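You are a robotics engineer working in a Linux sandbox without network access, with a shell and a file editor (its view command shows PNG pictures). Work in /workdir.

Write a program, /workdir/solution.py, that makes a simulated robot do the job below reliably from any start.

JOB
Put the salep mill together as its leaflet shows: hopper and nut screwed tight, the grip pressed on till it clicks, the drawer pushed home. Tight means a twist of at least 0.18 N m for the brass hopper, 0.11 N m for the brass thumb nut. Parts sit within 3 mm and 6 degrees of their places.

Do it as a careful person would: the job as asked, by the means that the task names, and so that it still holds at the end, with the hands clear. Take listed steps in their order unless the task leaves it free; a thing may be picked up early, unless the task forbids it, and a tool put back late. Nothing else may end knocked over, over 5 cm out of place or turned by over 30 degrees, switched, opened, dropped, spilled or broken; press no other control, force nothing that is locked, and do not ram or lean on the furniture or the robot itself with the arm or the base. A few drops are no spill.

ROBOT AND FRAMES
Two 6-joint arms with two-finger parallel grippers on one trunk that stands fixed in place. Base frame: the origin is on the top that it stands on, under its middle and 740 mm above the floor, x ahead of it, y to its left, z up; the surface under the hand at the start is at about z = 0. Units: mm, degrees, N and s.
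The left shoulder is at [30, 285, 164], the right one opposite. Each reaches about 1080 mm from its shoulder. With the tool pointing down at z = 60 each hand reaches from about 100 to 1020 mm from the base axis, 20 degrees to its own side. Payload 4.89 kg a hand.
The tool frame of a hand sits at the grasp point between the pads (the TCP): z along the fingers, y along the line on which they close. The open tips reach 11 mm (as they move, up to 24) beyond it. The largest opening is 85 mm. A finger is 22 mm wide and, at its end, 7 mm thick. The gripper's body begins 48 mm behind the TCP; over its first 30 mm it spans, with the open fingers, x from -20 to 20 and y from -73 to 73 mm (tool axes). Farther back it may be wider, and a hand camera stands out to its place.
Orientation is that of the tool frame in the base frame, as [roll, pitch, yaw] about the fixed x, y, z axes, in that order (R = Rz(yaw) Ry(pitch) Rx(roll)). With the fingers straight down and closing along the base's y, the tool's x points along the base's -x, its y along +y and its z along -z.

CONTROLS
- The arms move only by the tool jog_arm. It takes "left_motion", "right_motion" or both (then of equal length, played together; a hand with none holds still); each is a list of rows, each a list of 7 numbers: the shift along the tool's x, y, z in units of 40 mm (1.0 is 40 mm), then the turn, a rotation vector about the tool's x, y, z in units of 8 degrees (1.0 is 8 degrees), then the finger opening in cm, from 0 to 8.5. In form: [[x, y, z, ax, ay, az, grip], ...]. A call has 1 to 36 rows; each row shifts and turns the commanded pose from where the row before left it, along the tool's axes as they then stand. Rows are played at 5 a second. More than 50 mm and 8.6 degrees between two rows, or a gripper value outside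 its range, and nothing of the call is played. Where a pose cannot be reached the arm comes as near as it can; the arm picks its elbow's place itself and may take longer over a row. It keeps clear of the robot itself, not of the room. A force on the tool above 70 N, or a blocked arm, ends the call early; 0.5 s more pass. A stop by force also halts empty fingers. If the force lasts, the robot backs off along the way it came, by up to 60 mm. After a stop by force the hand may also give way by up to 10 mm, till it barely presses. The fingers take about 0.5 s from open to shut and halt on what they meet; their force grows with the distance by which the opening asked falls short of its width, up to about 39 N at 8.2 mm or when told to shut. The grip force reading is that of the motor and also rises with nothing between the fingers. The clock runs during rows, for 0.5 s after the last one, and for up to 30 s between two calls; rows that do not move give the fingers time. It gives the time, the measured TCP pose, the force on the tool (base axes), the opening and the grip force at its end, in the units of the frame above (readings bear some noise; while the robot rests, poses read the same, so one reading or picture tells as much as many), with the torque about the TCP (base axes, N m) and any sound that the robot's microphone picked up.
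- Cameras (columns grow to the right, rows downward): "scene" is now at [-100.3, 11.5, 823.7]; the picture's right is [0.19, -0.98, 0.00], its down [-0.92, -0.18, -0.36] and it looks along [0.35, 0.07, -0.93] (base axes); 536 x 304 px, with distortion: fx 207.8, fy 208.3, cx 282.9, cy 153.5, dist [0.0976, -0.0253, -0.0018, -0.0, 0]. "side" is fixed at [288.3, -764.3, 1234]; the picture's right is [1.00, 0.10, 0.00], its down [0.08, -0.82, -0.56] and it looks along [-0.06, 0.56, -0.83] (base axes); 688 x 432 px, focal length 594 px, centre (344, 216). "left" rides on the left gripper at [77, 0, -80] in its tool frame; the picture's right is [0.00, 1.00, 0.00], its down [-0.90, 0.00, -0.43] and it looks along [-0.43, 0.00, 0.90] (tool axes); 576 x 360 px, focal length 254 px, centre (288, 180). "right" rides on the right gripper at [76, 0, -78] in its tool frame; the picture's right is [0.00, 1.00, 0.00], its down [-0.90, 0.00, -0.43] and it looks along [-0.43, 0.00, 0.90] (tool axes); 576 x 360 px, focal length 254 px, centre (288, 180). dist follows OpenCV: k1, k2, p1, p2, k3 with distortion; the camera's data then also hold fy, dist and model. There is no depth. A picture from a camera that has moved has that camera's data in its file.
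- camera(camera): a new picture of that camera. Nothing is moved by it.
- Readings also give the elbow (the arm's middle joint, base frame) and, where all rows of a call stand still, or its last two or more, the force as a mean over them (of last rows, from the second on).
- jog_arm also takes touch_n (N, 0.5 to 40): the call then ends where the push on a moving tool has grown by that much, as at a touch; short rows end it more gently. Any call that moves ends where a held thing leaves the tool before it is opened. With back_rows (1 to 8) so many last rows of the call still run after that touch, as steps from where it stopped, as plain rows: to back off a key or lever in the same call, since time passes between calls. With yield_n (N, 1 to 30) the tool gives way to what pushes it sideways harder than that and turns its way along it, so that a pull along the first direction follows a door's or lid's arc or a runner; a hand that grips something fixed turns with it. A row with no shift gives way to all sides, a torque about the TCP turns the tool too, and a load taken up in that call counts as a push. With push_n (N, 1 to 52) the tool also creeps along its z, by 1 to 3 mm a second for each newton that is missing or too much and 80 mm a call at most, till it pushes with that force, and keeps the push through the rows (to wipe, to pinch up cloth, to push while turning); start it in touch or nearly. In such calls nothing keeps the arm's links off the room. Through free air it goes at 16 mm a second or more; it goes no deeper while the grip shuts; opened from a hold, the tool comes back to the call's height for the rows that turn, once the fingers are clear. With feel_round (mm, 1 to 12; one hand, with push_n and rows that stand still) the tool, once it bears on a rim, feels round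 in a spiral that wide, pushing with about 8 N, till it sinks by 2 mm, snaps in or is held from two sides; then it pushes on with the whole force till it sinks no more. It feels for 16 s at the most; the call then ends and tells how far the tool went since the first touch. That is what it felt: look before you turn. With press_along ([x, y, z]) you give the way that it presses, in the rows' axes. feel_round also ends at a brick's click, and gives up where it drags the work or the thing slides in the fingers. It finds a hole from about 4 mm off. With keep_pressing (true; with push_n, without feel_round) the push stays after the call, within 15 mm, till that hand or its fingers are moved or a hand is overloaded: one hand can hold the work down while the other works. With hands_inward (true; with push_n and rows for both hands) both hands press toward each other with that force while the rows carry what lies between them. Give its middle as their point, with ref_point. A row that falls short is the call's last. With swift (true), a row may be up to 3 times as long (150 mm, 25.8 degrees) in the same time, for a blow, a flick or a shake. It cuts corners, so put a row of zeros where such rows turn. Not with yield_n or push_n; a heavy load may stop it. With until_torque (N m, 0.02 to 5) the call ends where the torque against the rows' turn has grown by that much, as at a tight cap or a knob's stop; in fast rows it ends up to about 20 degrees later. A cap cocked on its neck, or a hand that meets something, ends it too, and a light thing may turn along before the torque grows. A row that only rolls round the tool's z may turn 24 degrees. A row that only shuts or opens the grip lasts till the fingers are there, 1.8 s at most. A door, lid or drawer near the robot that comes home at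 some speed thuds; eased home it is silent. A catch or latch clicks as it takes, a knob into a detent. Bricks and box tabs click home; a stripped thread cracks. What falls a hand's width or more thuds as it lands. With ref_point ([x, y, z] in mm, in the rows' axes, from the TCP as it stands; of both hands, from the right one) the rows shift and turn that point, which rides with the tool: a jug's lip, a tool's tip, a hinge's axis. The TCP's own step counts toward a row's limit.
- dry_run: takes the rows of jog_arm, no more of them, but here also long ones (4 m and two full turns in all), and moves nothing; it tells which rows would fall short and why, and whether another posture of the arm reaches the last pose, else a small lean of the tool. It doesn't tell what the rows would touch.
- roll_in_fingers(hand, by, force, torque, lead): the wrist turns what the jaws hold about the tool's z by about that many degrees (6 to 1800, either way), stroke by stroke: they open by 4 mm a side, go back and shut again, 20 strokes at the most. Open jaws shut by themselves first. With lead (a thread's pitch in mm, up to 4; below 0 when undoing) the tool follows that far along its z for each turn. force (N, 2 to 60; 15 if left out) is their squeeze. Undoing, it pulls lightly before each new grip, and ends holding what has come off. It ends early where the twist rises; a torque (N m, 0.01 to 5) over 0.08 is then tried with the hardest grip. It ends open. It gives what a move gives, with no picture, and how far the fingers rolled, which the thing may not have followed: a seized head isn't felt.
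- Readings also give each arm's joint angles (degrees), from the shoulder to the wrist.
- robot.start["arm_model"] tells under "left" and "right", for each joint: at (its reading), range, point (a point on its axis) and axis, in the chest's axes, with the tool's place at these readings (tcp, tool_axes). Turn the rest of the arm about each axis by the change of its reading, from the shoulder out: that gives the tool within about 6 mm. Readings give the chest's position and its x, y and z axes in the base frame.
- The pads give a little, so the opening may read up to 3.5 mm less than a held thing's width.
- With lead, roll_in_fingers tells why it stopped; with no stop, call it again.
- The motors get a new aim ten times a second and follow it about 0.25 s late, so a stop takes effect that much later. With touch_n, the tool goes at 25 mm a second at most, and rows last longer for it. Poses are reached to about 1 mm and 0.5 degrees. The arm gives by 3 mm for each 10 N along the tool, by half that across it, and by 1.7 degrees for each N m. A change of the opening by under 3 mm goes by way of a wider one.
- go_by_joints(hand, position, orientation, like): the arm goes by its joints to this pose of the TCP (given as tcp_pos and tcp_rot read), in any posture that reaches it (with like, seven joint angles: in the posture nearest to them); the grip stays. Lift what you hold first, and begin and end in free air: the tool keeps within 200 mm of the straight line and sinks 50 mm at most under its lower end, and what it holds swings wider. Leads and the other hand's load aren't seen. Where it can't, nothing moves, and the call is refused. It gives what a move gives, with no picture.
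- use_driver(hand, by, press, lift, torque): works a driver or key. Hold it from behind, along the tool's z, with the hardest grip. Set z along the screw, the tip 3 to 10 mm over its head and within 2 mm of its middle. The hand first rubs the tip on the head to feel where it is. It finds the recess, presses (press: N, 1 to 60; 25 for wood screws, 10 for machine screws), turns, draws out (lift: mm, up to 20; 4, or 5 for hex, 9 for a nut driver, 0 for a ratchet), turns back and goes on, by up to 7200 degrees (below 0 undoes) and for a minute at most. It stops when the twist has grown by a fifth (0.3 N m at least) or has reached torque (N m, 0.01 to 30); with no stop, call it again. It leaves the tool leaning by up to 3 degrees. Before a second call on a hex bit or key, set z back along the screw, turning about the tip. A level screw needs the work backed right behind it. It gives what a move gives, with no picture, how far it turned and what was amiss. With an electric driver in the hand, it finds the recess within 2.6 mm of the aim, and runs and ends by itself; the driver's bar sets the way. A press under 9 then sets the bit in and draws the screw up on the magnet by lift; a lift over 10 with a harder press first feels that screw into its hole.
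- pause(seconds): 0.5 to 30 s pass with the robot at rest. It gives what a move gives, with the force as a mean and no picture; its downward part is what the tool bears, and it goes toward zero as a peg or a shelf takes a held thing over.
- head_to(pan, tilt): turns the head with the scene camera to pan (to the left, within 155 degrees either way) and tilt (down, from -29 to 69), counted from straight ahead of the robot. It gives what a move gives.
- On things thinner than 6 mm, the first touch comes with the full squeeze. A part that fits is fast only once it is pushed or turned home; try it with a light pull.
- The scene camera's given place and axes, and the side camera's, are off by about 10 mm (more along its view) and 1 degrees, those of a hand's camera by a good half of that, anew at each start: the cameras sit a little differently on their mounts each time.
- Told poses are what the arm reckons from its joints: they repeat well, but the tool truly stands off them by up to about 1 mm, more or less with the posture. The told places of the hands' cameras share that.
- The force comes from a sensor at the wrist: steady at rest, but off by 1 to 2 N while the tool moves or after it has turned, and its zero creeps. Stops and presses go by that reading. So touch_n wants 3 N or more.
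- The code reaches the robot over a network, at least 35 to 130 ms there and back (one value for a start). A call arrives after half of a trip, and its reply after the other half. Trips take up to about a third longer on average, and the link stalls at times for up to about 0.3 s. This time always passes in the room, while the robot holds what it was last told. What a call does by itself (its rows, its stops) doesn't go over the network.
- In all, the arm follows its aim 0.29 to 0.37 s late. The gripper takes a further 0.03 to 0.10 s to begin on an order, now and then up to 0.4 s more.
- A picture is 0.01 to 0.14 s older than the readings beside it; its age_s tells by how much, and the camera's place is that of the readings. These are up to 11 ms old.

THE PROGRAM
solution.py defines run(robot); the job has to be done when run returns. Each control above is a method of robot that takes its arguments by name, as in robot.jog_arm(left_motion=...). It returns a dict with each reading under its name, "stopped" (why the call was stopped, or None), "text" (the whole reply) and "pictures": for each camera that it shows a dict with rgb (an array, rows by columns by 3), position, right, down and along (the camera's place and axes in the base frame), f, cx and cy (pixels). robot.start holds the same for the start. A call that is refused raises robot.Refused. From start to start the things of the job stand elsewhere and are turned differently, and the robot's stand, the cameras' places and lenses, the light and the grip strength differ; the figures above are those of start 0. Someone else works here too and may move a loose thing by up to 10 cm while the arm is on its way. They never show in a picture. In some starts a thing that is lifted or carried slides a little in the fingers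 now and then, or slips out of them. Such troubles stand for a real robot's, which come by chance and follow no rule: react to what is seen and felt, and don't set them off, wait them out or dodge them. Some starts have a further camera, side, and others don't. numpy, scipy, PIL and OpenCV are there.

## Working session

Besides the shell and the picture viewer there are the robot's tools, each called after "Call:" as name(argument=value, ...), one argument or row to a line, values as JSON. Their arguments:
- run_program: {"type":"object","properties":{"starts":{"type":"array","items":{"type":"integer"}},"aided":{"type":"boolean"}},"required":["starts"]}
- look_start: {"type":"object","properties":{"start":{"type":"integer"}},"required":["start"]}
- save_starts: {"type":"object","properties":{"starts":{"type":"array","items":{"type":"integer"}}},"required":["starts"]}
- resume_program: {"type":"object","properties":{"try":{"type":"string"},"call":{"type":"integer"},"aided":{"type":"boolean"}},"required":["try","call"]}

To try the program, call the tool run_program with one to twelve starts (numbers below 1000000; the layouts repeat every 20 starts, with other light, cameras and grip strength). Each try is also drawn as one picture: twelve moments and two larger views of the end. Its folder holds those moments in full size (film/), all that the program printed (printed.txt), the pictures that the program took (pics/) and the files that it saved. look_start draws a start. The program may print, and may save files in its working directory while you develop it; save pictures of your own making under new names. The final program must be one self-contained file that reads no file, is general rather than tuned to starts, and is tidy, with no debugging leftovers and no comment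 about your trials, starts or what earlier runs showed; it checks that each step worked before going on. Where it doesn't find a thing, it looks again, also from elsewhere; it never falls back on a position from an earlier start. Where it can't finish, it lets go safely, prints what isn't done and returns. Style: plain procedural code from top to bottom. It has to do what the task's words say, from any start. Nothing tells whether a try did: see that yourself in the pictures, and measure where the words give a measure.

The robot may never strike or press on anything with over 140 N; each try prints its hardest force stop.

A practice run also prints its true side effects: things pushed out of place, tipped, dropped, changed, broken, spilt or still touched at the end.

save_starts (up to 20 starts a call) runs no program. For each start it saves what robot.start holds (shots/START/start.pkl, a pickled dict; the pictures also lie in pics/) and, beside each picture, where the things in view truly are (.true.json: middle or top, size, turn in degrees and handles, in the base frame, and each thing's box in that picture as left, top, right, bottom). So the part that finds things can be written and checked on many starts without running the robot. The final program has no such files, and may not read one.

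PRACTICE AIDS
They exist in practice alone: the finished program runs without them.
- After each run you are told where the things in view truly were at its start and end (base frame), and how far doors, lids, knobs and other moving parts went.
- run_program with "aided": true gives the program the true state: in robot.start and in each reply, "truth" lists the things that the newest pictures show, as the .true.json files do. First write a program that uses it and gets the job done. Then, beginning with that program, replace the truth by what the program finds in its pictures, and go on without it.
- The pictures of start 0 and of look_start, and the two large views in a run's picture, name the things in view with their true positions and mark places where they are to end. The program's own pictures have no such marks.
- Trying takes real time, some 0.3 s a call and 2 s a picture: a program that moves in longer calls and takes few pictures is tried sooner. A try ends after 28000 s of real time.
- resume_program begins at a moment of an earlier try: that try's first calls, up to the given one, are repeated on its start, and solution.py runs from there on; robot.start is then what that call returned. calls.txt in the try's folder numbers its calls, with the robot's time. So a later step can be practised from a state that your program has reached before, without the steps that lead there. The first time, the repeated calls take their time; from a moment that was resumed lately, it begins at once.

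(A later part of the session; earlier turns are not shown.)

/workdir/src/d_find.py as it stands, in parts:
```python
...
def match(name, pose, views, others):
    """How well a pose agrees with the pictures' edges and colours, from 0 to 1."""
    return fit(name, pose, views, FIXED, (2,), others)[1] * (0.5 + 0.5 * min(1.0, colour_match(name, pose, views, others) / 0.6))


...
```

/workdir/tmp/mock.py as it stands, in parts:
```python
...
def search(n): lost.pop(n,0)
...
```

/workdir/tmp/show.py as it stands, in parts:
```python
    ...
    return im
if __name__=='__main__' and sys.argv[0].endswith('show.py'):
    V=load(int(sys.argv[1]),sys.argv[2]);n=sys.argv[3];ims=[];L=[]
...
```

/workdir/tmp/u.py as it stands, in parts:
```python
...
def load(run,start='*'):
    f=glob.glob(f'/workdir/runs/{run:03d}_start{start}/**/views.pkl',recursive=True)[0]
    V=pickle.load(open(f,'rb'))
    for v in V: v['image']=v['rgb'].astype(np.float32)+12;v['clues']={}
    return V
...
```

Call:
run_program(
  starts=[0,3,6,9,12,13],
  aided=true,
)

```text
start 0: the program ran to its end; ended at 1101 s after 450 calls; force stops 0; side effects: none; picture: runs/016_start0/film.png
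truly, at the start (base frame, mm): mill box middle [289.0, -66.0, 40.0], turned -98.0 degrees; powder drawer middle [182.0, 231.0, 26.0], turned 117.0 degrees; burr spindle middle [172.0, 145.0, 53.0], turned -95.0 degrees; ring burr middle [346.0, 95.0, 20.0], turned -86.0 degrees; hopper cover middle [132.0, -241.0, 11.0], turned 105.0 degrees; mill crank middle [148.0, -26.0, 13.0], turned 29.0 degrees; brass hopper middle [296.0, 282.0, 33.0], turned 73.0 degrees; brass thumb nut middle [437.0, -54.0, 10.0], turned -148.0 degrees; wooden grip middle [394.0, -310.0, 26.0], turned -18.0 degrees; mill leaflet middle [575.0, -49.0, 133.0], turned -90.0 degrees; burr board middle [328.0, 158.0, 16.0], turned -90.0 degrees; crank board middle [296.0, -316.0, 16.0], turned -96.0 degrees
truly, at the end (base frame, mm): mill box middle [285.0, -68.0, 40.0], turned -99.0 degrees; powder drawer middle [271.0, -66.0, 39.0], turned -100.0 degrees; burr spindle middle [285.0, -69.0, 112.0], turned 74.0 degrees; ring burr middle [284.0, -67.0, 80.0], turned -99.0 degrees; hopper cover middle [285.0, -69.0, 130.0], turned -11.0 degrees; mill crank middle [280.0, -105.0, 155.0], turned -99.0 degrees; brass hopper middle [285.0, -68.0, 98.0], turned -83.0 degrees; brass thumb nut middle [285.0, -70.0, 163.0], turned 4.0 degrees; wooden grip middle [274.0, -141.0, 167.0], turned 32.0 degrees; crank board middle [296.0, -316.0, 16.0], turned -96.0 degrees
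Setback: the spindle slipped out of the fingers.
Setback: the fingers missed the spindle.
Setback: the spindle is not where it was.
Setback: the spindle slipped out of the fingers.
Setback: the left hand did not get to its place (stopped in row 2 (left hand): the held thing left the tool; the commanded pose is now the measured one).
Setback: the spindle slipped out of the fingers.
Setback: the ring slipped out of the fingers.
Setback: the ring slipped out of the fingers.
Setback: the cover slipped out of the fingers.
Setback: the nut slipped out of the fingers.
Setback: the right hand did not get to its place (out of reach).
Setback: turning the nut failed: the grip shut on nothing.
The mill is put together.

start 3: the program ran to its end; ended at 798 s after 321 calls; force stops 0; side effects: none; picture: runs/016_start3/film.png
truly, at the start (base frame, mm): mill box middle [260.0, 28.0, 40.0], turned -176.0 degrees; powder drawer middle [167.0, 264.0, 27.0], turned 48.0 degrees; burr spindle middle [197.0, 367.0, 63.0], turned -36.0 degrees; ring burr middle [415.0, 94.0, 10.0], turned 34.0 degrees; hopper cover middle [394.0, -94.0, 21.0], turned -105.0 degrees; mill crank middle [235.0, -84.0, 23.0], turned 174.0 degrees; brass hopper middle [346.0, 428.0, 28.0], turned -109.0 degrees; brass thumb nut middle [315.0, -296.0, 10.0], turned -148.0 degrees; wooden grip middle [412.0, -8.0, 16.0], turned 119.0 degrees; mill leaflet middle [578.0, 50.0, 133.0], turned -92.0 degrees; crank board middle [328.0, -172.0, 16.0], turned -90.0 degrees; burr board middle [299.0, 301.0, 16.0], turned -100.0 degrees
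truly, at the end (base frame, mm): mill box middle [257.0, 31.0, 40.0], turned 176.0 degrees; powder drawer middle [257.0, 45.0, 39.0], turned 176.0 degrees; ring burr middle [258.0, 31.0, 80.0], turned -5.0 degrees; hopper cover middle [256.0, 31.0, 130.0], turned -51.0 degrees; mill crank middle [220.0, 32.0, 155.0], turned 178.0 degrees; brass hopper middle [257.0, 31.0, 98.0], turned 178.0 degrees; brass thumb nut middle [255.0, 31.0, 163.0], turned 101.0 degrees; wooden grip middle [183.0, 34.0, 167.0], turned 131.0 degrees; burr board middle [299.0, 301.0, 16.0], turned -100.0 degrees
Setback: the drawer slipped out of the fingers.
Setback: the cover has moved.
The mill is put together.

start 6: the program ran to its end; ended at 604 s after 204 calls; force stops 0; side effects: none; picture: runs/016_start6/film.png
truly, at the start (base frame, mm): mill box middle [245.0, 46.0, 40.0], turned -93.0 degrees; powder drawer middle [221.0, 226.0, 27.0], turned -40.0 degrees; burr spindle middle [323.0, 262.0, 63.0], turned 86.0 degrees; ring burr middle [174.0, 368.0, 17.0], turned 109.0 degrees; hopper cover middle [388.0, -184.0, 21.0], turned 1.0 degrees; mill crank middle [268.0, -119.0, 23.0], turned -128.0 degrees; brass hopper middle [412.0, 51.0, 28.0], turned 150.0 degrees; brass thumb nut middle [351.0, -93.0, 10.0], turned 153.0 degrees; wooden grip middle [243.0, -254.0, 26.0], turned -169.0 degrees; mill leaflet middle [572.0, 35.0, 133.0], turned -91.0 degrees; burr board middle [298.0, 265.0, 16.0], turned -92.0 degrees
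truly, at the end (base frame, mm): mill box middle [245.0, 46.0, 40.0], turned -93.0 degrees; powder drawer middle [231.0, 47.0, 39.0], turned -93.0 degrees; burr spindle middle [245.0, 46.0, 112.0], turned 35.0 degrees; ring burr middle [212.0, 133.0, 21.0], turned 171.0 degrees; hopper cover middle [388.0, -184.0, 21.0], turned 1.0 degrees; mill crank middle [268.0, -119.0, 23.0], turned -128.0 degrees; brass hopper middle [412.0, 51.0, 28.0], turned 150.0 degrees; brass thumb nut middle [351.0, -93.0, 10.0], turned 153.0 degrees; wooden grip middle [243.0, -254.0, 26.0], turned -169.0 degrees
Setback: the ring or a thing near it has moved.
Setback: the ring slipped out of the fingers.
Setback: the ring is not where it was.
Setback: the ring or a thing near it has moved.
Setback: the ring is not where it was.
Setback: the ring is not where it was.
Setback: the ring is not where it was.
Setback: the ring is not where it was.
solution.py:660: RuntimeWarning: invalid value encountered in arcsin
  pitch, roll, spin = heading(axes[[2, 0], 2]), -np.degrees(np.arcsin(axes[1, 2])), heading(axes[1, [1, 0]])
Setback: the ring is not where it was.
Setback: the ring or a thing near it has moved.
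Not done: seat the ring burr; set the hopper on; screw the hopper tight; put the cover on; put the crank on; set the nut on; screw the nut tight; turn the crank to the side; press the grip on; see that the drawer is still home.

start 9: the program ran to its end; ended at 426 s after 171 calls; force stops 0; side effects: none; picture: runs/016_start9/film.png
truly, at the start (base frame, mm): mill box middle [230.0, 10.0, 40.0], turned 9.0 degrees; powder drawer middle [364.0, 321.0, 25.0], turned -178.0 degrees; burr spindle middle [398.0, 215.0, 63.0], turned 68.0 degrees; ring burr middle [280.0, 335.0, 10.0], turned 175.0 degrees; hopper cover middle [376.0, -136.0, 21.0], turned -121.0 degrees; mill crank middle [270.0, -255.0, 23.0], turned 44.0 degrees; brass hopper middle [387.0, 4.0, 28.0], turned 62.0 degrees; brass thumb nut middle [477.0, 13.0, 10.0], turned -85.0 degrees; wooden grip middle [448.0, -306.0, 16.0], turned 116.0 degrees; mill leaflet middle [625.0, -19.0, 133.0], turned -89.0 degrees; crank board middle [361.0, -195.0, 16.0], turned -89.0 degrees; burr board middle [378.0, 208.0, 16.0], turned -90.0 degrees
truly, at the end (base frame, mm): mill box middle [230.0, 13.0, 40.0], turned 10.0 degrees; powder drawer middle [232.0, -1.0, 39.0], turned 11.0 degrees; burr spindle middle [230.0, 13.0, 112.0], turned 20.0 degrees; ring burr middle [230.0, 13.0, 80.0], turned -170.0 degrees; hopper cover middle [376.0, -136.0, 21.0], turned -121.0 degrees; mill crank middle [270.0, -255.0, 23.0], turned 44.0 degrees; brass hopper middle [387.0, 4.0, 28.0], turned 62.0 degrees; brass thumb nut middle [477.0, 13.0, 10.0], turned -85.0 degrees; wooden grip middle [448.0, -306.0, 16.0], turned 116.0 degrees
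Setback: the drawer missed its opening.
Setback: the ring does not sit in its seat.
Setback: the ring is not where it was.
Setback: the ring is not where it was.
Setback: the ring is not where it was.
Setback: the ring is not where it was.
Setback: the ring or a thing near it has moved.
Setback: the ring or a thing near it has moved.
Setback: the fingers missed the ring.
Setback: the ring or a thing near it has moved.
Setback: the ring or a thing near it has moved.
Not done: seat the ring burr; set the hopper on; screw the hopper tight; put the cover on; put the crank on; set the nut on; screw the nut tight; turn the crank to the side; press the grip on; see that the drawer is still home.

start 12: the program ran to its end; ended at 1100 s after 539 calls; force stops 0; side effects: none; picture: runs/016_start12/film.png
truly, at the start (base frame, mm): mill box middle [291.0, 2.0, 40.0], turned -89.0 degrees; powder drawer middle [142.0, 83.0, 17.0], turned 24.0 degrees; burr spindle middle [109.0, 212.0, 10.0], turned -110.0 degrees; ring burr middle [317.0, 277.0, 20.0], turned 111.0 degrees; hopper cover middle [351.0, -227.0, 21.0], turned 0.0 degrees; mill crank middle [183.0, -268.0, 19.0], turned -113.0 degrees; brass hopper middle [303.0, 145.0, 38.0], turned 6.0 degrees; brass thumb nut middle [295.0, -181.0, 20.0], turned 165.0 degrees; wooden grip middle [429.0, -26.0, 16.0], turned 112.0 degrees; mill leaflet middle [582.0, 41.0, 133.0], turned -90.0 degrees; burr board middle [318.0, 205.0, 16.0], turned -91.0 degrees; crank board middle [328.0, -222.0, 16.0], turned -90.0 degrees
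truly, at the end (base frame, mm): mill box middle [291.0, 2.0, 40.0], turned -89.0 degrees; powder drawer middle [277.0, 3.0, 39.0], turned -89.0 degrees; burr spindle middle [290.0, 2.0, 112.0], turned -3.0 degrees; hopper cover middle [291.0, 3.0, 130.0], turned -1.0 degrees; mill crank middle [207.0, -382.0, 10.0], turned -143.0 degrees; brass hopper middle [291.0, 2.0, 98.0], turned -48.0 degrees; brass thumb nut middle [325.0, -265.0, 20.0], turned 138.0 degrees; wooden grip middle [325.0, 230.0, 26.0], turned 121.0 degrees
Setback: the drawer is not where it was.
Setback: the drawer slipped out of the fingers.
Setback: the fingers missed the spindle.
Setback: the spindle slipped out of the fingers.
Setback: the spindle slipped out of the fingers.
Setback: the spindle slipped out of the fingers.
Setback: the spindle slipped out of the fingers.
Setback: the cover slipped out of the fingers.
Setback: the crank slipped out of the fingers.
Setback: no grip on the crank lets it be fitted.
Setback: no grip on the crank lets it be fitted.
Setback: no grip on the crank lets it be fitted.
Setback: the nut slipped out of the fingers.
Setback: the grip slipped out of the fingers.
Setback: no grip on the crank lets it be fitted.
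Setback: no grip on the crank lets it be fitted.
Setback: no grip on the crank lets it be fitted.
Setback: no grip on the crank lets it be fitted.
Not done: put the crank on; set the nut on; screw the nut tight; turn the crank to the side; press the grip on; see that the drawer is still home.

start 13: the program ran to its end; ended at 1269 s after 567 calls; force stops 0; side effects: none; picture: runs/016_start13/film.png
truly, at the start (base frame, mm): mill box middle [164.0, -10.0, 40.0], turned 84.0 degrees; powder drawer middle [107.0, 168.0, 22.0], turned -108.0 degrees; burr spindle middle [338.0, 213.0, 63.0], turned 158.0 degrees; ring burr middle [372.0, 280.0, 20.0], turned -143.0 degrees; hopper cover middle [360.0, -292.0, 21.0], turned 6.0 degrees; mill crank middle [232.0, -129.0, 23.0], turned 172.0 degrees; brass hopper middle [370.0, 59.0, 28.0], turned -11.0 degrees; brass thumb nut middle [220.0, -289.0, 20.0], turned -82.0 degrees; wooden grip middle [43.0, -213.0, 12.0], turned 90.0 degrees; mill leaflet middle [520.0, -7.0, 133.0], turned -90.0 degrees; burr board middle [278.0, 208.0, 16.0], turned -90.0 degrees
truly, at the end (base frame, mm): mill box middle [164.0, -11.0, 40.0], turned 84.0 degrees; powder drawer middle [177.0, -13.0, 39.0], turned 84.0 degrees; burr spindle middle [164.0, -10.0, 112.0], turned -45.0 degrees; ring burr middle [163.0, -11.0, 80.0], turned -96.0 degrees; hopper cover middle [164.0, -9.0, 130.0], turned 54.0 degrees; mill crank middle [167.0, 27.0, 154.0], turned 85.0 degrees; brass hopper middle [164.0, -11.0, 98.0], turned -66.0 degrees; brass thumb nut middle [164.0, -8.0, 163.0], turned 15.0 degrees; wooden grip middle [170.0, 64.0, 167.0], turned -66.0 degrees
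Setback: the drawer has moved.
Setback: the right hand did not get to its place (stopped in row 7 (right hand): the force on the tool changed by as much as was asked; the commanded pose now lies on the row's line, as far along as the tool got).
Setback: the crank slipped out of the fingers.
Setback: no grip on the grip lets it be fitted.
Setback: no grip on the grip lets it be fitted.
Setback: the grip slipped out of the fingers.
The mill is put together.
```

```bash
cd /workdir; cat > tmp/lg.py <<'E'
# lg.py run/start pattern before after [max]
import sys,re
r,s=sys.argv[1].split('/');L=open(f'/workdir/runs/{int(r):03d}_start{s}/log.txt').read().splitlines()
def short(l):
    l=re.sub(r'\(?(left|right) hand\)?:? ?','',l);l=l.replace('the force on the tool changed by as much as was asked','TOUCH').replace('jog_ ','').replace('came camer=','cam ').replace(', ',',').replace('stopped in row','ST')
    l=re.sub(r"; the commanded[^']*",'',l)
    if not l.startswith('#') and '-t' not in sys.argv:
        l=re.sub(r'(\[[^\]]*\]) (\[[^\]]*\]) (\[[^\]]*\]) (\[[^\]]*\])',lambda m:m[1]+' '+re.sub(r'\.\d','',m[2])+' '+m[3],l,1)
    return l[:190]
if __name__=='__main__':
  b,a=int(sys.argv[3]),int(sys.argv[4]);last=-1;n=0
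  for i,l in enumerate(L):
    if re.search(sys.argv[2],l):
        n+=1
        if len(sys.argv)>5 and sys.argv[5][0]!='-' and str(n) not in sys.argv[5].split(','): continue
        if i-b>last+1 and a+b: print('--')
        for j in range(max(i-b,last+1),min(len(L),i+a+1)): print(short(L[j]));last=j
E
for s in 0 3 13; do python tmp/lg.py 16/$s 'slipped' 4 0; done
```

```text
--
74 cam left 174.1       view 24
# load spindle [0.49,0.65] [-0.3,-0.5,2.6] [-0.0,1.7,0.0]  ERR [1.6,0.5,-2.9] true y-95.0 t0
75 left_=5 176.0 [172.2,144.6,215.6] [-179,0,178] [-0.7,0.3,-1.6] 12.0 39.0 
76 left_=8 178.2 [279.0,-43.8,216.1] [180,1,131] [-1.1,1.5,-1.7] 0.0 31.6 ['heard: thud','ST 8 the held thing left the tool']
# SETBACK the spindle slipped out of the fingers 
--
119 left_=5 270.1 [373.5,408.5,72.5] [-179,-45,-124] [-0.1,0.0,-1.7] 11.5 39.2 
120 cam left 270.1       view 36
# load spindle [0.56,0.59] [-0.1,-0.1,-0.1] [0.0,0.1,0.0]  ERR [0.5,-0.2,0.6] true y-29.0 t97
121 left_=5 272.0 [373.8,408.4,158.6] [-179,-45,-124] [-0.7,-0.1,-0.4] 0.0 30.9 ['heard: thud']
# SETBACK the spindle slipped out of the fingers 
--
150 left_=5 325.6 [379.3,405.2,71.5] [179,-46,-117] [0.5,0.3,-2.0] 11.5 39.1 
151 cam left 325.6       view 44
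# load spindle [0.53,0.52] [0.1,0.0,-0.0] [-0.1,0.1,0.3]  ERR [0.1,-0.3,-0.0] true y-27.0 t97
152 left_=5 328.0 [379.6,405.1,156.8] [179,-46,-117] [0.5,0.2,-0.6] 0.0 31.1 ['ST 5 the held thing left the tool']
# SETBACK the spindle slipped out of the fingers 
--
185 left_=5 393.0 [338.8,99.0,89.9] [-180,24,153] [0.0,0.4,-1.9] 38.9 38.7 
186 cam left 393.0       view 55
# load ring [0.76,0.77] [-0.1,0.1,0.0] [-0.0,0.3,0.0]  ERR [-0.0,-0.7,-0.2] true y-87.0 t0
187 left_=7 395.2 [338.5,98.7,198.8] [-179,25,153] [0.0,0.7,0.2] 0.0 30.8 ['ST 7 the held thing left the tool']
# SETBACK the ring slipped out of the fingers 
--
# follow ring [0.56] d0.6 [340.2,108.5,10.0] y-89.0 t0.0 ERR [0.2,-0.5,-0.0] true y-88.0 t0 
195 left_=9 touch=6 409.3 [332.6,112.7,44.6] [-180,25,151] [-0.1,-0.2,-0.3] 49.6 0.0 
196 left_=3 410.9 [332.6,112.7,44.7] [179,25,151] [-0.1,-0.2,-0.2] 38.9 38.6 
197 left_=5 413.2 [332.4,113.6,89.6] [-180,25,151] [-0.4,-0.2,-1.2] 0.0 30.9 ['ST 5 the held thing left the tool']
# SETBACK the ring slipped out of the fingers 
--
274 right=5 604.6 [131.4,-234.7,86.1] [179,-11,-90] [0.0,0.6,-1.1] 19.6 38.5 
275 cam right 604.6       view 77
# load cover [0.77,0.78] [0.3,0.1,0.0] [0.0,-0.2,0.0]  ERR [0.3,0.6,0.1] true y105.0 t0
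276 right=7 607.2 [131.2,-235.0,216.2] [-179,-11,-90] [-0.9,0.3,0.0] 0.0 30.0 ['ST 7 the held thing left the tool']
# SETBACK the cover slipped out of the fingers 
--
# follow nut [0.7] d0.7 [437.4,-53.9,-0.0] y0.7 t0.0 ERR [0.4,0.1,0.2] true y-148.0 t0 
324 right=9 touch=6 686.2 [437.7,-53.1,28.4] [-179,0,-149] [1.4,-0.5,-1.1] 36.1 0.1 
325 right=3 687.8 [437.7,-53.0,28.4] [-179,0,-149] [1.6,0.0,-0.7] 25.2 38.6 
326 right=5 689.8 [437.1,-53.7,72.9] [-179,0,-149] [0.1,-0.3,-2.4] 0.0 30.5 ['ST 5 the held thing left the tool']
# SETBACK the nut slipped out of the fingers 
--
# follow drawer [0.47,0.54,0.45] d2.2 [160.2,269.9,9.7] y48.4 t2.2 ERR [-0.7,-0.1,-0.0] true y48.0 t0 
45 left_=9 touch=6 119.5 [180.3,251.7,44.1] [178,-10,138] [0.0,-0.2,0.0] 67.2 0.0 
46 left_=3 121.0 [180.4,251.7,44.3] [178,-10,138] [0.4,0.1,0.2] 58.0 44.4 
47 left_=5 123.5 [179.8,251.6,89.3] [178,-10,138] [0.4,-0.4,-0.2] 0.0 35.3 ['ST 5 the held thing left the tool']
# SETBACK the drawer slipped out of the fingers 
--
191 right=5 426.1 [267.7,-133.9,80.9] [179,0,-173] [-0.5,0.2,-0.4] 20.4 25.9 
192 cam right 426.1       view 54
# load crank [0.38,0.39] [-0.0,0.2,-0.1] [0.0,-0.1,-0.1]  ERR [0.4,-4.6,2.4] true y165.0 t4
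193 right=7 428.7 [267.8,-134.0,203.0] [178,0,-173] [-0.5,0.1,0.4] 0.0 21.4 ['ST 7 the held thing left the tool']
# SETBACK the crank slipped out of the fingers 
--
# follow grip [0.77] d0.6 [317.5,-146.2,21.8] y60.0 t89.8 ERR [0.4,0.7,-0.1] true y-30.0 t90 
486 right=9 touch=6 1115.2 [307.9,-162.7,38.2] [-179,-0,-119] [0.5,-0.2,-0.3] 33.6 0.2 
487 right=3 1116.7 [308.0,-162.7,38.3] [179,-0,-119] [0.9,0.4,0.2] 23.6 25.8 
488 right=5 1118.4 [307.7,-163.0,82.8] [179,-0,-119] [0.7,-0.6,-0.2] 0.0 20.9 
# SETBACK the grip slipped out of the fingers /workdir/tmp/lg.py:8: DeprecationWarning: 'count' is passed as positional argument
  l=re.sub(r'(\[[^\]]*\]) (\[[^\]]*\]) (\[[^\]]*\]) (\[[^\]]*\])',lambda m:m[1]+' '+re.sub(r'\.\d','',m[2])+' '+m[3],l,1)
/workdir/tmp/lg.py:8: DeprecationWarning: 'count' is passed as positional argument
  l=re.sub(r'(\[[^\]]*\]) (\[[^\]]*\]) (\[[^\]]*\]) (\[[^\]]*\])',lambda m:m[1]+' '+re.sub(r'\.\d','',m[2])+' '+m[3],l,1)
/workdir/tmp/lg.py:8: DeprecationWarning: 'count' is passed as positional argument
  l=re.sub(r'(\[[^\]]*\]) (\[[^\]]*\]) (\[[^\]]*\]) (\[[^\]]*\])',lambda m:m[1]+' '+re.sub(r'\.\d','',m[2])+' '+m[3],l,1)
```

```bash
cd /workdir && sed -i 's/,l,1)/,l,count=1)/' tmp/lg.py; cat > tmp/slips.py <<'E'
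import sys,re,glob
for f in sorted(sum([glob.glob(f'/workdir/runs/{int(r):03d}_start*/log.txt') for r in sys.argv[1:]],[])):
    L=open(f).read().splitlines();lifts=0;t0=0;last='';o=[]
    for i,l in enumerate(L):
        if l.startswith('# follow') and not l.startswith('# follow box'): last=l
        m=re.match(r'\d+ jog_ \w+=3 ([\d.]+) (\[.*?\]).* ([\d.]+) ([\d.]+) ',l)
        if m and float(m[4])>15 and 'touch=6' in L[i-1] and re.match(r'\d+ jog_ \w+=5 \d',L[i+1]+' ')or m and float(m[4])>15 and 'TRULY' in L[i+1]: lifts+=1;t0=float(m[1]);p0=eval(m[2])
        m=re.search(r'SETBACK the (\w+) slipped',l)
        if m:
            p=[x for x in L[:i] if x[0]!='#'][-1];q=re.search(r' ([\d.]+) (\[.*?\])',p);sp=[x for x in L[i:] if x.startswith('# spot '+m[1])]
            g=re.search(r'(\[.*?\]).* t([\d.]+) ([\d.]+) (ERR .*)?',sp[0]) if sp else None
            o.append(f"  {m[1]} dt {float(q[1])-t0:.1f} from {[round(x) for x in p0]} at {[round(x) for x in eval(q[2])]} -> "+(f"{[round(x) for x in eval(g[1])]} t{g[2]} {g[3]} {(g[4] or '').split('true')[-1][:12]}" if g else '?'))
    print(f.split('/')[-2],'lifts',lifts,'slips',len(o));print('\n'.join(o)) if o else 0
E
python tmp/slips.py 15 16
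```

```text
015_start0 lifts 2 slips 0
015_start3 lifts 3 slips 0
015_start6 lifts 3 slips 0
015_start9 lifts 2 slips 0
016_start0 lifts 17 slips 7
  spindle dt 5.9 from [172, 144, 82] at [279, -44, 216] -> [215, 77, 15] t96.5 0.42  y-140.0 t90
  spindle dt 3.6 from [374, 409, 28] at [374, 408, 159] -> [340, 354, 14] t96.6 0.54  y-30.0 t97 
  spindle dt 4.1 from [380, 406, 26] at [380, 405, 157] -> [394, 420, 15] t96.5 0.53  y-51.0 t97 
  ring dt 4.0 from [339, 98, 45] at [338, 99, 199] -> [340, 109, 10] t0.0 0.76  y-88.0 t0 
  ring dt 2.3 from [333, 113, 45] at [332, 114, 90] -> [338, 112, 10] t0.0 0.79  y-89.0 t0 
  cover dt 4.3 from [131, -235, 41] at [131, -235, 216] -> [130, -240, 0] t0.0 0.82  y94.0 t0 
  nut dt 2.0 from [438, -53, 28] at [437, -54, 73] -> [437, -54, 0] t0.0 0.67  y-149.0 t0 
016_start12 lifts 27 slips 9
  drawer dt 3.6 from [94, 110, 34] at [93, 110, 155] -> [89, 115, 0] t0.0 0.50  y22.0 t0 
  spindle dt 13.8 from [110, 204, 33] at [439, 396, 84] -> [583, 264, 17] t99.7 0.37  y149.0 t97 
  spindle dt 8.0 from [464, 427, 27] at [299, 22, 197] -> [444, 51, 14] t96.4 0.49  y-8.0 t97 
  spindle dt 6.2 from [445, 0, 32] at [461, 215, 164] -> [461, 122, 26] t98.0 0.47  y162.0 t97 
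  spindle dt 1.9 from [447, 52, 27] at [447, 53, 72] -> [472, 112, 15] t96.5 0.58  y162.0 t97 
  cover dt 4.3 from [351, -228, 52] at [351, -227, 219] -> [351, -227, 10] t0.0 0.79  y10.0 t0 
  crank dt 5.2 from [198, -232, 37] at [214, -212, 214] -> [244, -371, 10] t90.9 0.72  y-143.0 t90
  nut dt 8.6 from [325, -265, 38] at [326, -265, 77] -> ?
  grip dt 8.9 from [311, 140, 45] at [326, 230, 108] -> ?
016_start13 lifts 23 slips 2
  crank dt 4.3 from [268, -134, 36] at [268, -134, 203] -> [276, -121, 10] t9.8 0.69  y168.0 t8 
  grip dt 1.7 from [308, -163, 38] at [308, -163, 83] -> [303, -134, 22] t90.0 0.76  y-25.0 t90 
016_start3 lifts 9 slips 1
  drawer dt 2.5 from [180, 252, 44] at [180, 252, 89] -> [169, 265, 9] t1.0 0.76  y49.0 t0 
016_start6 lifts 4 slips 1
  ring dt 6.4 from [197, 194, 45] at [222, 118, 217] -> [161, 222, 27] t90.7 0.64  y171.0 t136
016_start9 lifts 3 slips 0
```

```bash
cd /workdir && grep -h -E 'REPORT|cpu' runs/016_start{0,3,13}/log.txt; python - <<'E'
import sys;sys.argv=['','16/3','-t'];exec(open('/workdir/tmp/lg.py').read().split('if __name__')[0])
i=[k for k,l in enumerate(L) if 'STEP screw_tight' in l][0];j=[k for k,l in enumerate(L) if 'STEP insert cover' in l][0]
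for l in L[i-8:j]: print(short(l))
E
```

```text
# REPORT dra 0.3/0 spi 1.1/1 rin 1.4/0 hop 0.5/0 cov 1.0/0 cra 2.7/1 nut 2.1/1 gri 2.0/1 crank dir 0.0
# cpu 132.469751927
# REPORT dra 1.0/0 spi 1.1/1 rin 1.0/0 hop 0.5/0 cov 1.0/0 cra 2.3/1 nut 2.1/1 gri 2.2/1 crank dir 2.0
# cpu 103.521662573
# REPORT dra 1.1/0 spi 1.1/2 rin 1.0/0 hop 0.5/0 cov 2.0/0 cra 3.7/2 nut 3.1/2 gri 3.4/2 crank dir 1.0
# cpu 130.676250684
146 left_=5 push_=8 300.3 [259.9,28.3,125.3] [-179.9,-0.6,140.4] [-1.7,0.9,8.9] [0.11,0.03,0.05] 55.9 39.4 
# height_over [-0.4,-0.1,4.1] y1.0 t0.5 
147 left_=3 302.4 [259.9,28.3,125.3] [-179.9,-0.6,140.4] [0.1,-0.8,0.1] [0.11,0.0,0.03] 67.7 0.0 
148 left_=4 303.9 [259.5,28.9,192.7] [-179.9,-0.6,140.4] [0.1,0.0,0.4] [0.0,0.02,0.0] 67.7 0.1 
149 cam left 303.9       view 43
# follow box [0.74] d0.2 [259.3,28.9,-0.0] y-175.6 t0.0 ERR [0.3,0.9,-0.0] true y-175.0 t0 
# sight_box [259.3,28.9,-0.1] y-175.6 t0.1 0.74 
# sight_part hopper [-0.1,-0.0,74.2] y135.9 t0.0 0.73 
# STEP screw_tight hopper call 149 t 303.9
150 left_=1 305.6 [259.6,28.7,195.9] [-179.9,-0.6,140.4] [0.0,0.0,0.1] [0.01,-0.01,0.01] 67.7 0.0 
151 left_=5 307.3 [259.4,28.8,195.6] [-179.9,0.0,169.5] [0.2,-1.4,0.4] [0.19,0.06,0.01] 67.7 0.0 
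152 cam left 307.3       view 44
# follow box [0.65] d0.1 [259.4,28.9,-0.0] y-175.4 t0.0 ERR [0.3,0.9,-0.0] true y-175.0 t0 
153 left_=4 309.2 [259.4,29.0,166.7] [180.0,0.0,169.4] [0.2,-1.0,1.1] [0.15,0.05,0.02] 67.7 0.1 
154 left_=10 touch=6 311.9 [259.9,28.7,126.1] [-179.9,0.0,169.4] [-0.1,0.3,0.1] [-0.04,-0.01,-0.02] 67.7 0.1 
155 left_=3 313.4 [259.9,28.7,126.4] [180.0,0.0,169.4] [-0.9,0.9,3.1] [-0.03,-0.05,0.0] 56.4 44.7 
156 left_=5 push_=5 315.1 [259.9,28.7,126.3] [180.0,0.0,169.4] [-0.8,0.9,2.7] [0.0,-0.02,0.0] 56.4 44.4 
157 roll hand=left by=860 force=10 torqu=0.07 lead=2.0 364.7 [257.7,31.2,123.0] [180.0,0.6,51.3] [-0.3,2.0,-1.8] [-0.33,-0.15,-0.01] 70.4 0.0 ['fingers rolled: 716.0','strokes: 6','stopped: 
158 left_=16 368.6 [257.3,30.9,122.7] [179.8,-0.1,170.0] [0.3,0.1,-0.3] [-0.02,0.04,-0.01] 70.7 0.0 
159 left_=3 370.1 [257.6,31.2,123.1] [179.7,-0.1,170.2] [0.0,3.9,0.2] [-0.16,0.12,0.09] 56.4 44.2 
160 left_=5 371.9 [257.7,31.2,123.0] [179.7,0.0,170.1] [-2.0,3.8,10.8] [-0.18,0.16,0.1] 55.9 43.8 
161 left_=3 373.1 [257.6,31.2,122.9] [179.8,0.3,168.1] [-3.1,3.1,11.2] [0.23,-0.02,0.18] 55.9 44.3 
162 left_=3 374.5 [257.7,31.2,122.8] [179.9,0.0,166.2] [-3.3,2.0,11.5] [0.6,-0.3,0.19] 55.9 43.9 
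163 left_=3 375.8 [257.7,31.2,122.6] [179.8,0.1,164.2] [-1.6,2.5,7.9] [-0.28,0.18,-0.14] 55.9 44.0 
164 left_=3 377.1 [257.7,31.2,122.5] [179.7,0.1,162.5] [-2.4,2.4,9.6] [0.21,-0.05,-0.06] 55.9 44.3 
165 left_=3 378.4 [257.9,31.2,122.5] [179.8,-0.1,160.5] [-3.5,2.1,10.4] [0.49,-0.36,0.32] 55.9 44.3 
166 left_=3 379.7 [257.9,31.2,122.4] [-180.0,0.1,159.5] [-3.5,2.3,9.3] [0.55,-0.43,0.48] 55.9 43.7 
167 left_=3 381.0 [258.1,31.1,122.2] [-179.9,0.2,158.5] [-1.7,3.7,8.7] [-0.54,0.38,0.19] 55.9 44.0 
168 left_=3 382.3 [258.2,30.7,122.1] [-179.9,0.4,157.4] [2.4,1.4,4.6] [-0.29,0.16,-0.16] 55.9 44.7 
169 left_=3 383.6 [258.2,30.4,121.9] [-179.9,0.2,156.6] [2.1,0.4,5.1] [-0.65,0.31,0.05] 55.9 44.0 
170 left_=3 384.9 [258.0,30.3,121.7] [-179.8,0.4,155.7] [-0.6,-0.3,8.1] [0.54,-0.49,0.58] 55.9 43.9 
171 left_=3 386.3 [258.0,30.2,121.6] [-179.8,0.1,154.8] [-1.9,-2.2,6.1] [0.09,-0.14,0.23] 55.9 43.6 
172 left_=3 387.6 [258.1,30.1,121.5] [-179.8,-0.1,153.9] [-0.7,-1.7,5.3] [-0.29,0.12,0.08] 55.9 43.8 
173 left_=3 388.9 [257.9,30.1,121.4] [-179.8,0.1,152.6] [0.6,-1.2,5.1] [0.14,-0.08,0.34] 55.9 44.0 
174 left_=3 390.4 [258.2,29.7,121.3] [-179.9,0.0,151.8] [-0.5,-1.3,6.3] [-0.47,0.48,0.32] 55.9 44.0 
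175 left_=3 391.7 [258.3,29.7,121.1] [-179.7,0.1,151.0] [-2.9,-1.5,6.4] [0.27,-0.47,0.58] 55.9 44.2 
176 left_=3 393.0 [257.9,29.8,121.0] [-179.7,0.1,149.5] [1.1,0.3,3.5] [-0.5,0.37,0.35] 55.9 44.0 
177 left_=3 394.4 [258.0,29.8,120.9] [-179.8,-0.2,148.7] [-0.3,-0.9,2.3] [0.21,-0.15,0.48] 55.9 44.2 
178 left_=3 395.6 [257.9,30.0,120.8] [-179.7,-0.1,147.7] [-1.5,0.0,5.0] [-0.29,-0.02,0.61] 55.9 43.3 
179 left_=1 396.6 [257.4,30.8,120.9] [-179.7,-0.2,147.3] [0.2,-3.0,-0.9] [0.13,-0.31,0.02] 55.9 43.8 
180 left_=3 398.1 [257.2,30.8,122.9] [179.9,0.2,146.7] [-0.3,0.3,-1.0] [-0.05,-0.05,-0.02] 66.5 0.0 
# twist_tight True 
181 left_=4 399.6 [256.8,31.3,197.9] [179.9,0.2,146.7] [-0.1,0.4,-0.9] [-0.07,-0.02,-0.04] 66.8 0.0 
182 cam left 399.6       view 45
# follow box [0.62] d8.3 [257.3,31.2,0.0] y176.3 t0.0 ERR [0.3,0.2,0.0] true y176.0 t0 
# sight_box [257.4,31.3,0.1] y176.3 t0.1 0.67 
# sight_part hopper [0.1,0.2,70.2] y0.1 t0.2 0.77 
```

View /workdir/runs/016_start3/film.png

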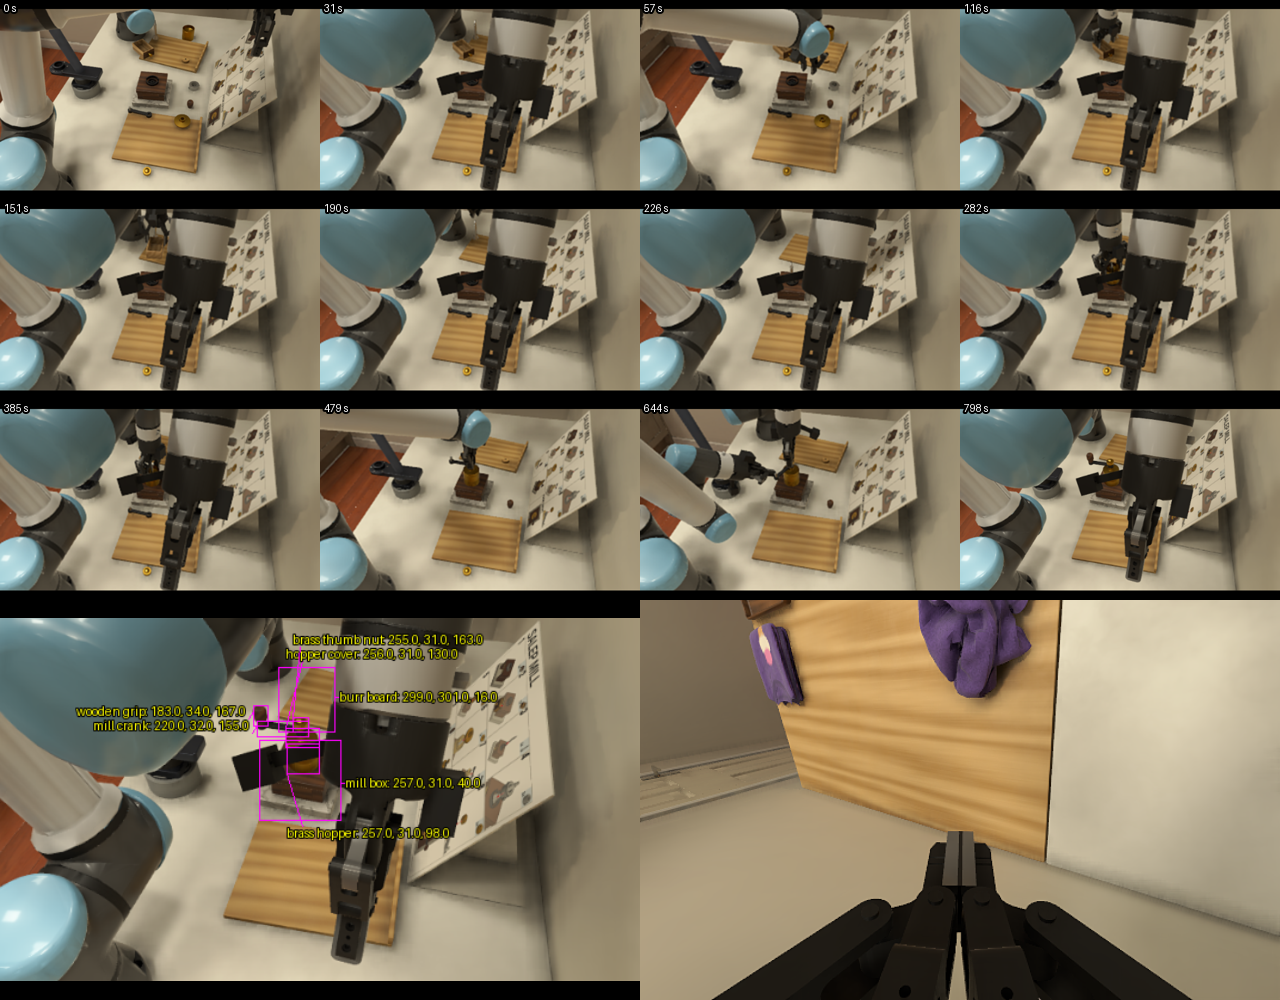

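```bash
cd /workdir && cat > tmp/tw.py <<'E'
import sys,re,glob
for f in sorted(sum([glob.glob(f'/workdir/runs/{int(r):03d}_start*/log.txt') for r in sys.argv[1:]],[])):
    L=open(f).read().splitlines();cur=None
    for i,l in enumerate(L):
        if ' roll ' in l:
            a=re.findall(r'\[[^\]]*\]',l);cur=[f.split('/')[-2][3:],'nut' if 'lead=1' in l else 'hop',re.search(r'rolled: (\d+)',l)[1] if 'rolled' in l else '', 'z',str(eval(a[0])[2]),'|']
        elif cur and 'jog_' in l:
            a=re.findall(r'\[[^\]]*\]',l);cur.append(f'{eval(a[3])[2]*100:.0f}'+(f'/{eval(a[2])[2]:.0f}' if cur[1]=='hop' else ''))
        elif cur and 'twist_tight' in l:
            n=[x for x in L[i:] if x.startswith('# follow box')];print(*cur,l.split()[2],re.search(r' d[\d.]+',n[0])[0] if n else '');cur=None
E
python tmp/tw.py 16;  python tmp/lg.py 16/0 'shut on nothing' 14 1 1; python tmp/lg.py 16/0 'SETBACK.*out of reach' 5 0
```

```text
_start0 hop 674 z 122.5 | 0/-1 -10/-1 -11/7 13/12 20/12 3/9 24/11 29/10 3/-0 1/-0 True  d3.5
_start0 nut 6 z 186.9 | 0 0 -1 0 1 15 15 10 -2 True  d0.1
_start12 hop 720 z 122.6 | -1/-1 15/-1 8/9 23/9 30/10 23/9 38/10 27/9 44/8 48/9 8/-2 -1/-2 True  d0.7
_start13 hop 696 z 121.9 | -1/0 18/0 12/11 31/12 35/12 40/11 45/11 43/0 -2/1 True  d1.1
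_start13 nut 660 z 179.7 | -2 -1 -1 -1 10 9 7 8 3 0 6 9 11 10 13 15 10 13 14 13 13 14 12 16 12 12 15 13 6 -3 True  d0.3
_start3 hop 716 z 123.0 | -1/-0 9/0 10/11 18/11 19/12 -14/8 -6/10 32/10 48/9 19/9 -16/5 5/5 58/8 23/6 8/5 34/5 32/6 58/6 35/4 48/2 61/5 2/-1 -2/-1 True  d8.3
_start3 nut 794 z 179.7 | 0 1 0 1 1 10 14 13 17 12 18 18 14 1 True  d0.4
--
368 right=2 914.0 [285.6,-69.3,217.1] [-179,-0,42] [1.3,1.4,2.8] 38.4 0.1 
369 right=20 918.8 [418.0,-455.8,406.2] [-144,-0,175] [0.1,1.4,2.8] 38.4 0.0 
370 left_=4 920.3 [223.5,-6.0,229.8] [-180,55,135] [-0.9,-0.3,-1.6] 0.0 31.4 
371 left_=2 921.5 [223.5,-6.1,229.8] [-180,55,135] [-0.8,-0.4,-1.6] 0.0 31.9 
372 cam left 921.5       view 102
# follow box [0.38,0.38] d0.4 [284.6,-67.5,0.0] y-99.0 t0.0 ERR [-0.4,0.5,0.0] true y-99.0 t0 
373 left_=4 923.5 [222.3,-6.3,197.8] [-180,55,135] [-1.0,-0.3,-0.6] 0.0 31.8 
374 left_=10 touch=6 926.2 [222.9,-6.1,157.5] [-180,54,135] [0.1,0.2,0.4] 0.0 31.1 
375 right=15 930.1 [284.4,-67.0,217.4] [-179,0,170] [0.5,1.4,2.5] 35.3 0.1 
376 cam right 930.1       view 103
# follow box [0.41,0.41] d0.6 [285.1,-67.9,-0.0] y-99.4 t0.0 ERR [0.1,0.1,-0.0] true y-99.0 t0 
377 right=8 touch=6 933.1 [285.2,-68.0,187.5] [-179,0,170] [-0.1,0.0,0.4] 35.3 0.0 
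378 right=3 934.6 [285.2,-68.2,187.9] [-179,0,170] [-0.4,-1.1,0.5] 26.0 38.8 
379 right=5 push_=5 936.4 [285.4,-68.2,187.8] [-179,-0,170] [-0.4,-0.7,5.0] 26.0 39.0 
380 roll hand=right by=860 force=10 torqu=0.18 lead=1.0 952.7 [285.4,-68.4,196.5] [-179,0,145] [0.5,-0.1,-0.1] 0.0 29.2 ['fingers rolled: 8.0','strokes: 1','stopped: the grip shut on nothing
# SETBACK turning the nut failed: the grip shut on nothing 
--
363 roll hand=right by=860 force=10 torqu=0.18 lead=1.0 856.0 [284.3,-68.4,181.5] [179,-0,136] [1.4,1.6,2.8] 38.9 0.1 ['fingers rolled: 860.0','strokes: 6']
364 right=18 860.4 [284.6,-68.0,181.6] [179,-0,-84] [-0.6,0.0,0.5] 38.9 0.0 
365 roll hand=right by=860 force=10 torqu=0.18 lead=1.0 909.8 [284.4,-67.5,179.6] [-179,-0,94] [2.0,1.7,3.2] 38.4 0.2 ['fingers rolled: 715.0','strokes: 6','stopped: the twist at the wrist r
366 right=23 911.9 [284.6,-68.5,179.5] [-179,-0,43] [1.1,2.5,3.7] 38.4 0.0 ['out of reach,approached as far as the arm can: row 7 (row 7: joint 6 at its end (1 is at the shoul']
367 right=17 912.9 [285.6,-69.4,179.3] [-179,-0,42] [1.3,2.4,3.0] 38.4 0.1 ['out of reach,approached as far as the arm can: row 1 (row 1: joint 6 at its end (1 is at the shoul']
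# SETBACK the did not get to its place (out of reach) 
```

```bash
cd /workdir && python - <<'E'
import pickle
d=pickle.load(open('/workdir/shots/0/start.pkl','rb'))
for h in('left','right'):
    m=d['arm_model'][h];print([(j['at'],j['range']) for j in (m['joints'] if isinstance(m,dict) else m)])
E
for s in 0 3 13; do python tmp/lg.py 16/$s ' roll ' 1 0 | cut -c1-150|sed 's/hand=//;s/by=860 force=10//'; done; grep -h ' roll ' runs/016_start3/log.txt | tail -1 | cut -c 150-
```

```text
--
254 right=5 push_=5 522.0 [288.3,-66.3,126.2] [-179,0,-98] [-1.0,-1.3,5.3] 56.8 38.7 
255 roll right  torqu=0.07 lead=2.0 570.6 [285.2,-67.6,122.5] [-179,0,132] [0.7,1.0,2.0] 71.7 0.1 ['fingers rolled: 674.0','stroke
--
360 right=5 push_=5 748.0 [285.5,-67.8,187.2] [180,0,-84] [-0.7,0.7,5.9] 25.2 38.8 
361 roll right  torqu=0.18 lead=1.0 799.8 [284.8,-68.8,184.6] [179,0,136] [0.9,0.5,2.5] 38.4 0.1 ['fingers rolled: 860.0','strokes
362 right=18 804.2 [284.8,-68.5,184.3] [179,0,-84] [-0.4,0.7,-0.4] 38.4 0.1 
363 roll right  torqu=0.18 lead=1.0 856.0 [284.3,-68.4,181.5] [179,-0,136] [1.4,1.6,2.8] 38.9 0.1 ['fingers rolled: 860.0','stroke
364 right=18 860.4 [284.6,-68.0,181.6] [179,-0,-84] [-0.6,0.0,0.5] 38.9 0.0 
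365 roll right  torqu=0.18 lead=1.0 909.8 [284.4,-67.5,179.6] [-179,-0,94] [2.0,1.7,3.2] 38.4 0.2 ['fingers rolled: 715.0','stroke
--
379 right=5 push_=5 936.4 [285.4,-68.2,187.8] [-179,-0,170] [-0.4,-0.7,5.0] 26.0 39.0 
380 roll right  torqu=0.18 lead=1.0 952.7 [285.4,-68.4,196.5] [-179,0,145] [0.5,-0.1,-0.1] 0.0 29.2 ['fingers rolled: 8.0','stroke
--
399 right=5 push_=5 995.0 [285.1,-67.5,186.8] [-179,0,170] [-0.8,0.1,6.0] 25.5 39.2 
400 roll right  torqu=0.18 lead=1.0 1006.9 [284.9,-67.9,186.9] [179,0,161] [0.1,0.4,0.4] 38.4 0.1 ['fingers rolled: 6.0','strokes:
--
156 left_=5 push_=5 315.1 [259.9,28.7,126.3] [180,0,169] [-0.8,0.9,2.7] 56.4 44.4 
157 roll left  torqu=0.07 lead=2.0 364.7 [257.7,31.2,123.0] [180,0,51] [-0.3,2.0,-1.8] 70.4 0.0 ['fingers rolled: 716.0','strokes:
--
261 left_=5 push_=5 537.4 [257.6,31.2,187.2] [179,0,146] [-0.8,-0.3,5.6] 26.0 44.6 
262 roll left  torqu=0.18 lead=1.0 588.2 [257.5,31.3,185.4] [179,0,6] [-0.8,1.3,-1.4] 38.8 0.0 ['fingers rolled: 860.0','strokes: 
263 left_=18 592.5 [257.1,30.9,185.2] [179,0,146] [-0.7,-1.1,-0.3] 38.8 0.0 
264 roll left  torqu=0.18 lead=1.0 643.9 [256.7,30.5,182.2] [-179,0,6] [-0.9,1.6,-1.4] 38.4 0.1 ['fingers rolled: 860.0','strokes:
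265 left_=18 648.2 [256.6,30.6,182.4] [179,0,146] [-0.8,-0.3,-0.3] 38.4 0.1 
266 roll left  torqu=0.18 lead=1.0 706.9 [256.3,30.7,179.7] [-179,-0,99] [-1.0,0.2,-1.0] 38.8 0.1 ['fingers rolled: 794.0','stroke
--
151 right=5 push_=5 309.7 [163.4,-9.5,125.9] [180,-0,-65] [-1.0,-1.9,5.5] 58.0 25.9 
152 roll right  torqu=0.07 lead=2.0 357.8 [163.5,-10.7,121.9] [-179,0,163] [0.7,-5.8,3.1] 72.4 0.0 ['fingers rolled: 696.0','strok
--
254 right=5 push_=5 542.4 [163.2,-10.9,186.3] [-179,0,-95] [-0.3,1.3,5.2] 25.6 26.2 
255 roll right  torqu=0.18 lead=1.0 593.6 [163.3,-12.6,183.4] [-179,0,123] [0.6,-6.5,3.4] 39.6 0.1 ['fingers rolled: 860.0','strok
256 right=18 597.9 [163.5,-12.8,183.9] [-179,0,-95] [-0.1,-0.1,0.6] 39.6 0.1 
257 roll right  torqu=0.18 lead=1.0 648.8 [163.4,-9.6,181.4] [-179,-0,124] [1.1,-7.3,4.1] 38.8 0.0 ['fingers rolled: 860.0','strok
258 right=18 653.1 [163.2,-9.6,180.9] [-179,0,-95] [0.6,0.3,0.7] 38.8 0.0 
259 roll right  torqu=0.18 lead=1.0 700.8 [162.7,-10.2,179.7] [180,0,-169] [0.3,-3.4,2.1] 39.6 0.1 ['fingers rolled: 660.0','strok
.1 ['fingers rolled: 794.0', 'strokes: 7', 'stopped: the twist at the wrist rose to the torque asked for']Traceback (most recent call last):
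  File "<stdin>", line 4, in <module>
KeyError: 'joints'
```

```bash
cd /workdir && grep -h ' roll ' runs/016_start13/log.txt | cut -c 160-; for f in runs/01[1-6]_*/log.txt; do grep -h -o -E '\] (0\.0|[0-9.]+) [0-9]{2}\.[0-9] ' $f | awk '{print $3}' | sort -n | tail -1; done | sort -n | tr '\n' ' '; echo; grep -n -A22 'roll.*lead=1' runs/014_start17/log.txt | tail -32 | sed 's/jog_arm//;s/, /,/g' | cut -c1-150
```

```text
s rolled: 696.0', 'strokes: 6', 'stopped: the twist at the wrist rose to the torque asked for']
s rolled: 860.0', 'strokes: 6']
 rolled: 860.0', 'strokes: 6']
s rolled: 660.0', 'strokes: 6', 'stopped: the twist at the wrist rose to the torque asked for']
23.5 26.6 31.3 39.1 39.2 39.3 39.3 39.5 39.7 40.4 45.2 45.6 
```

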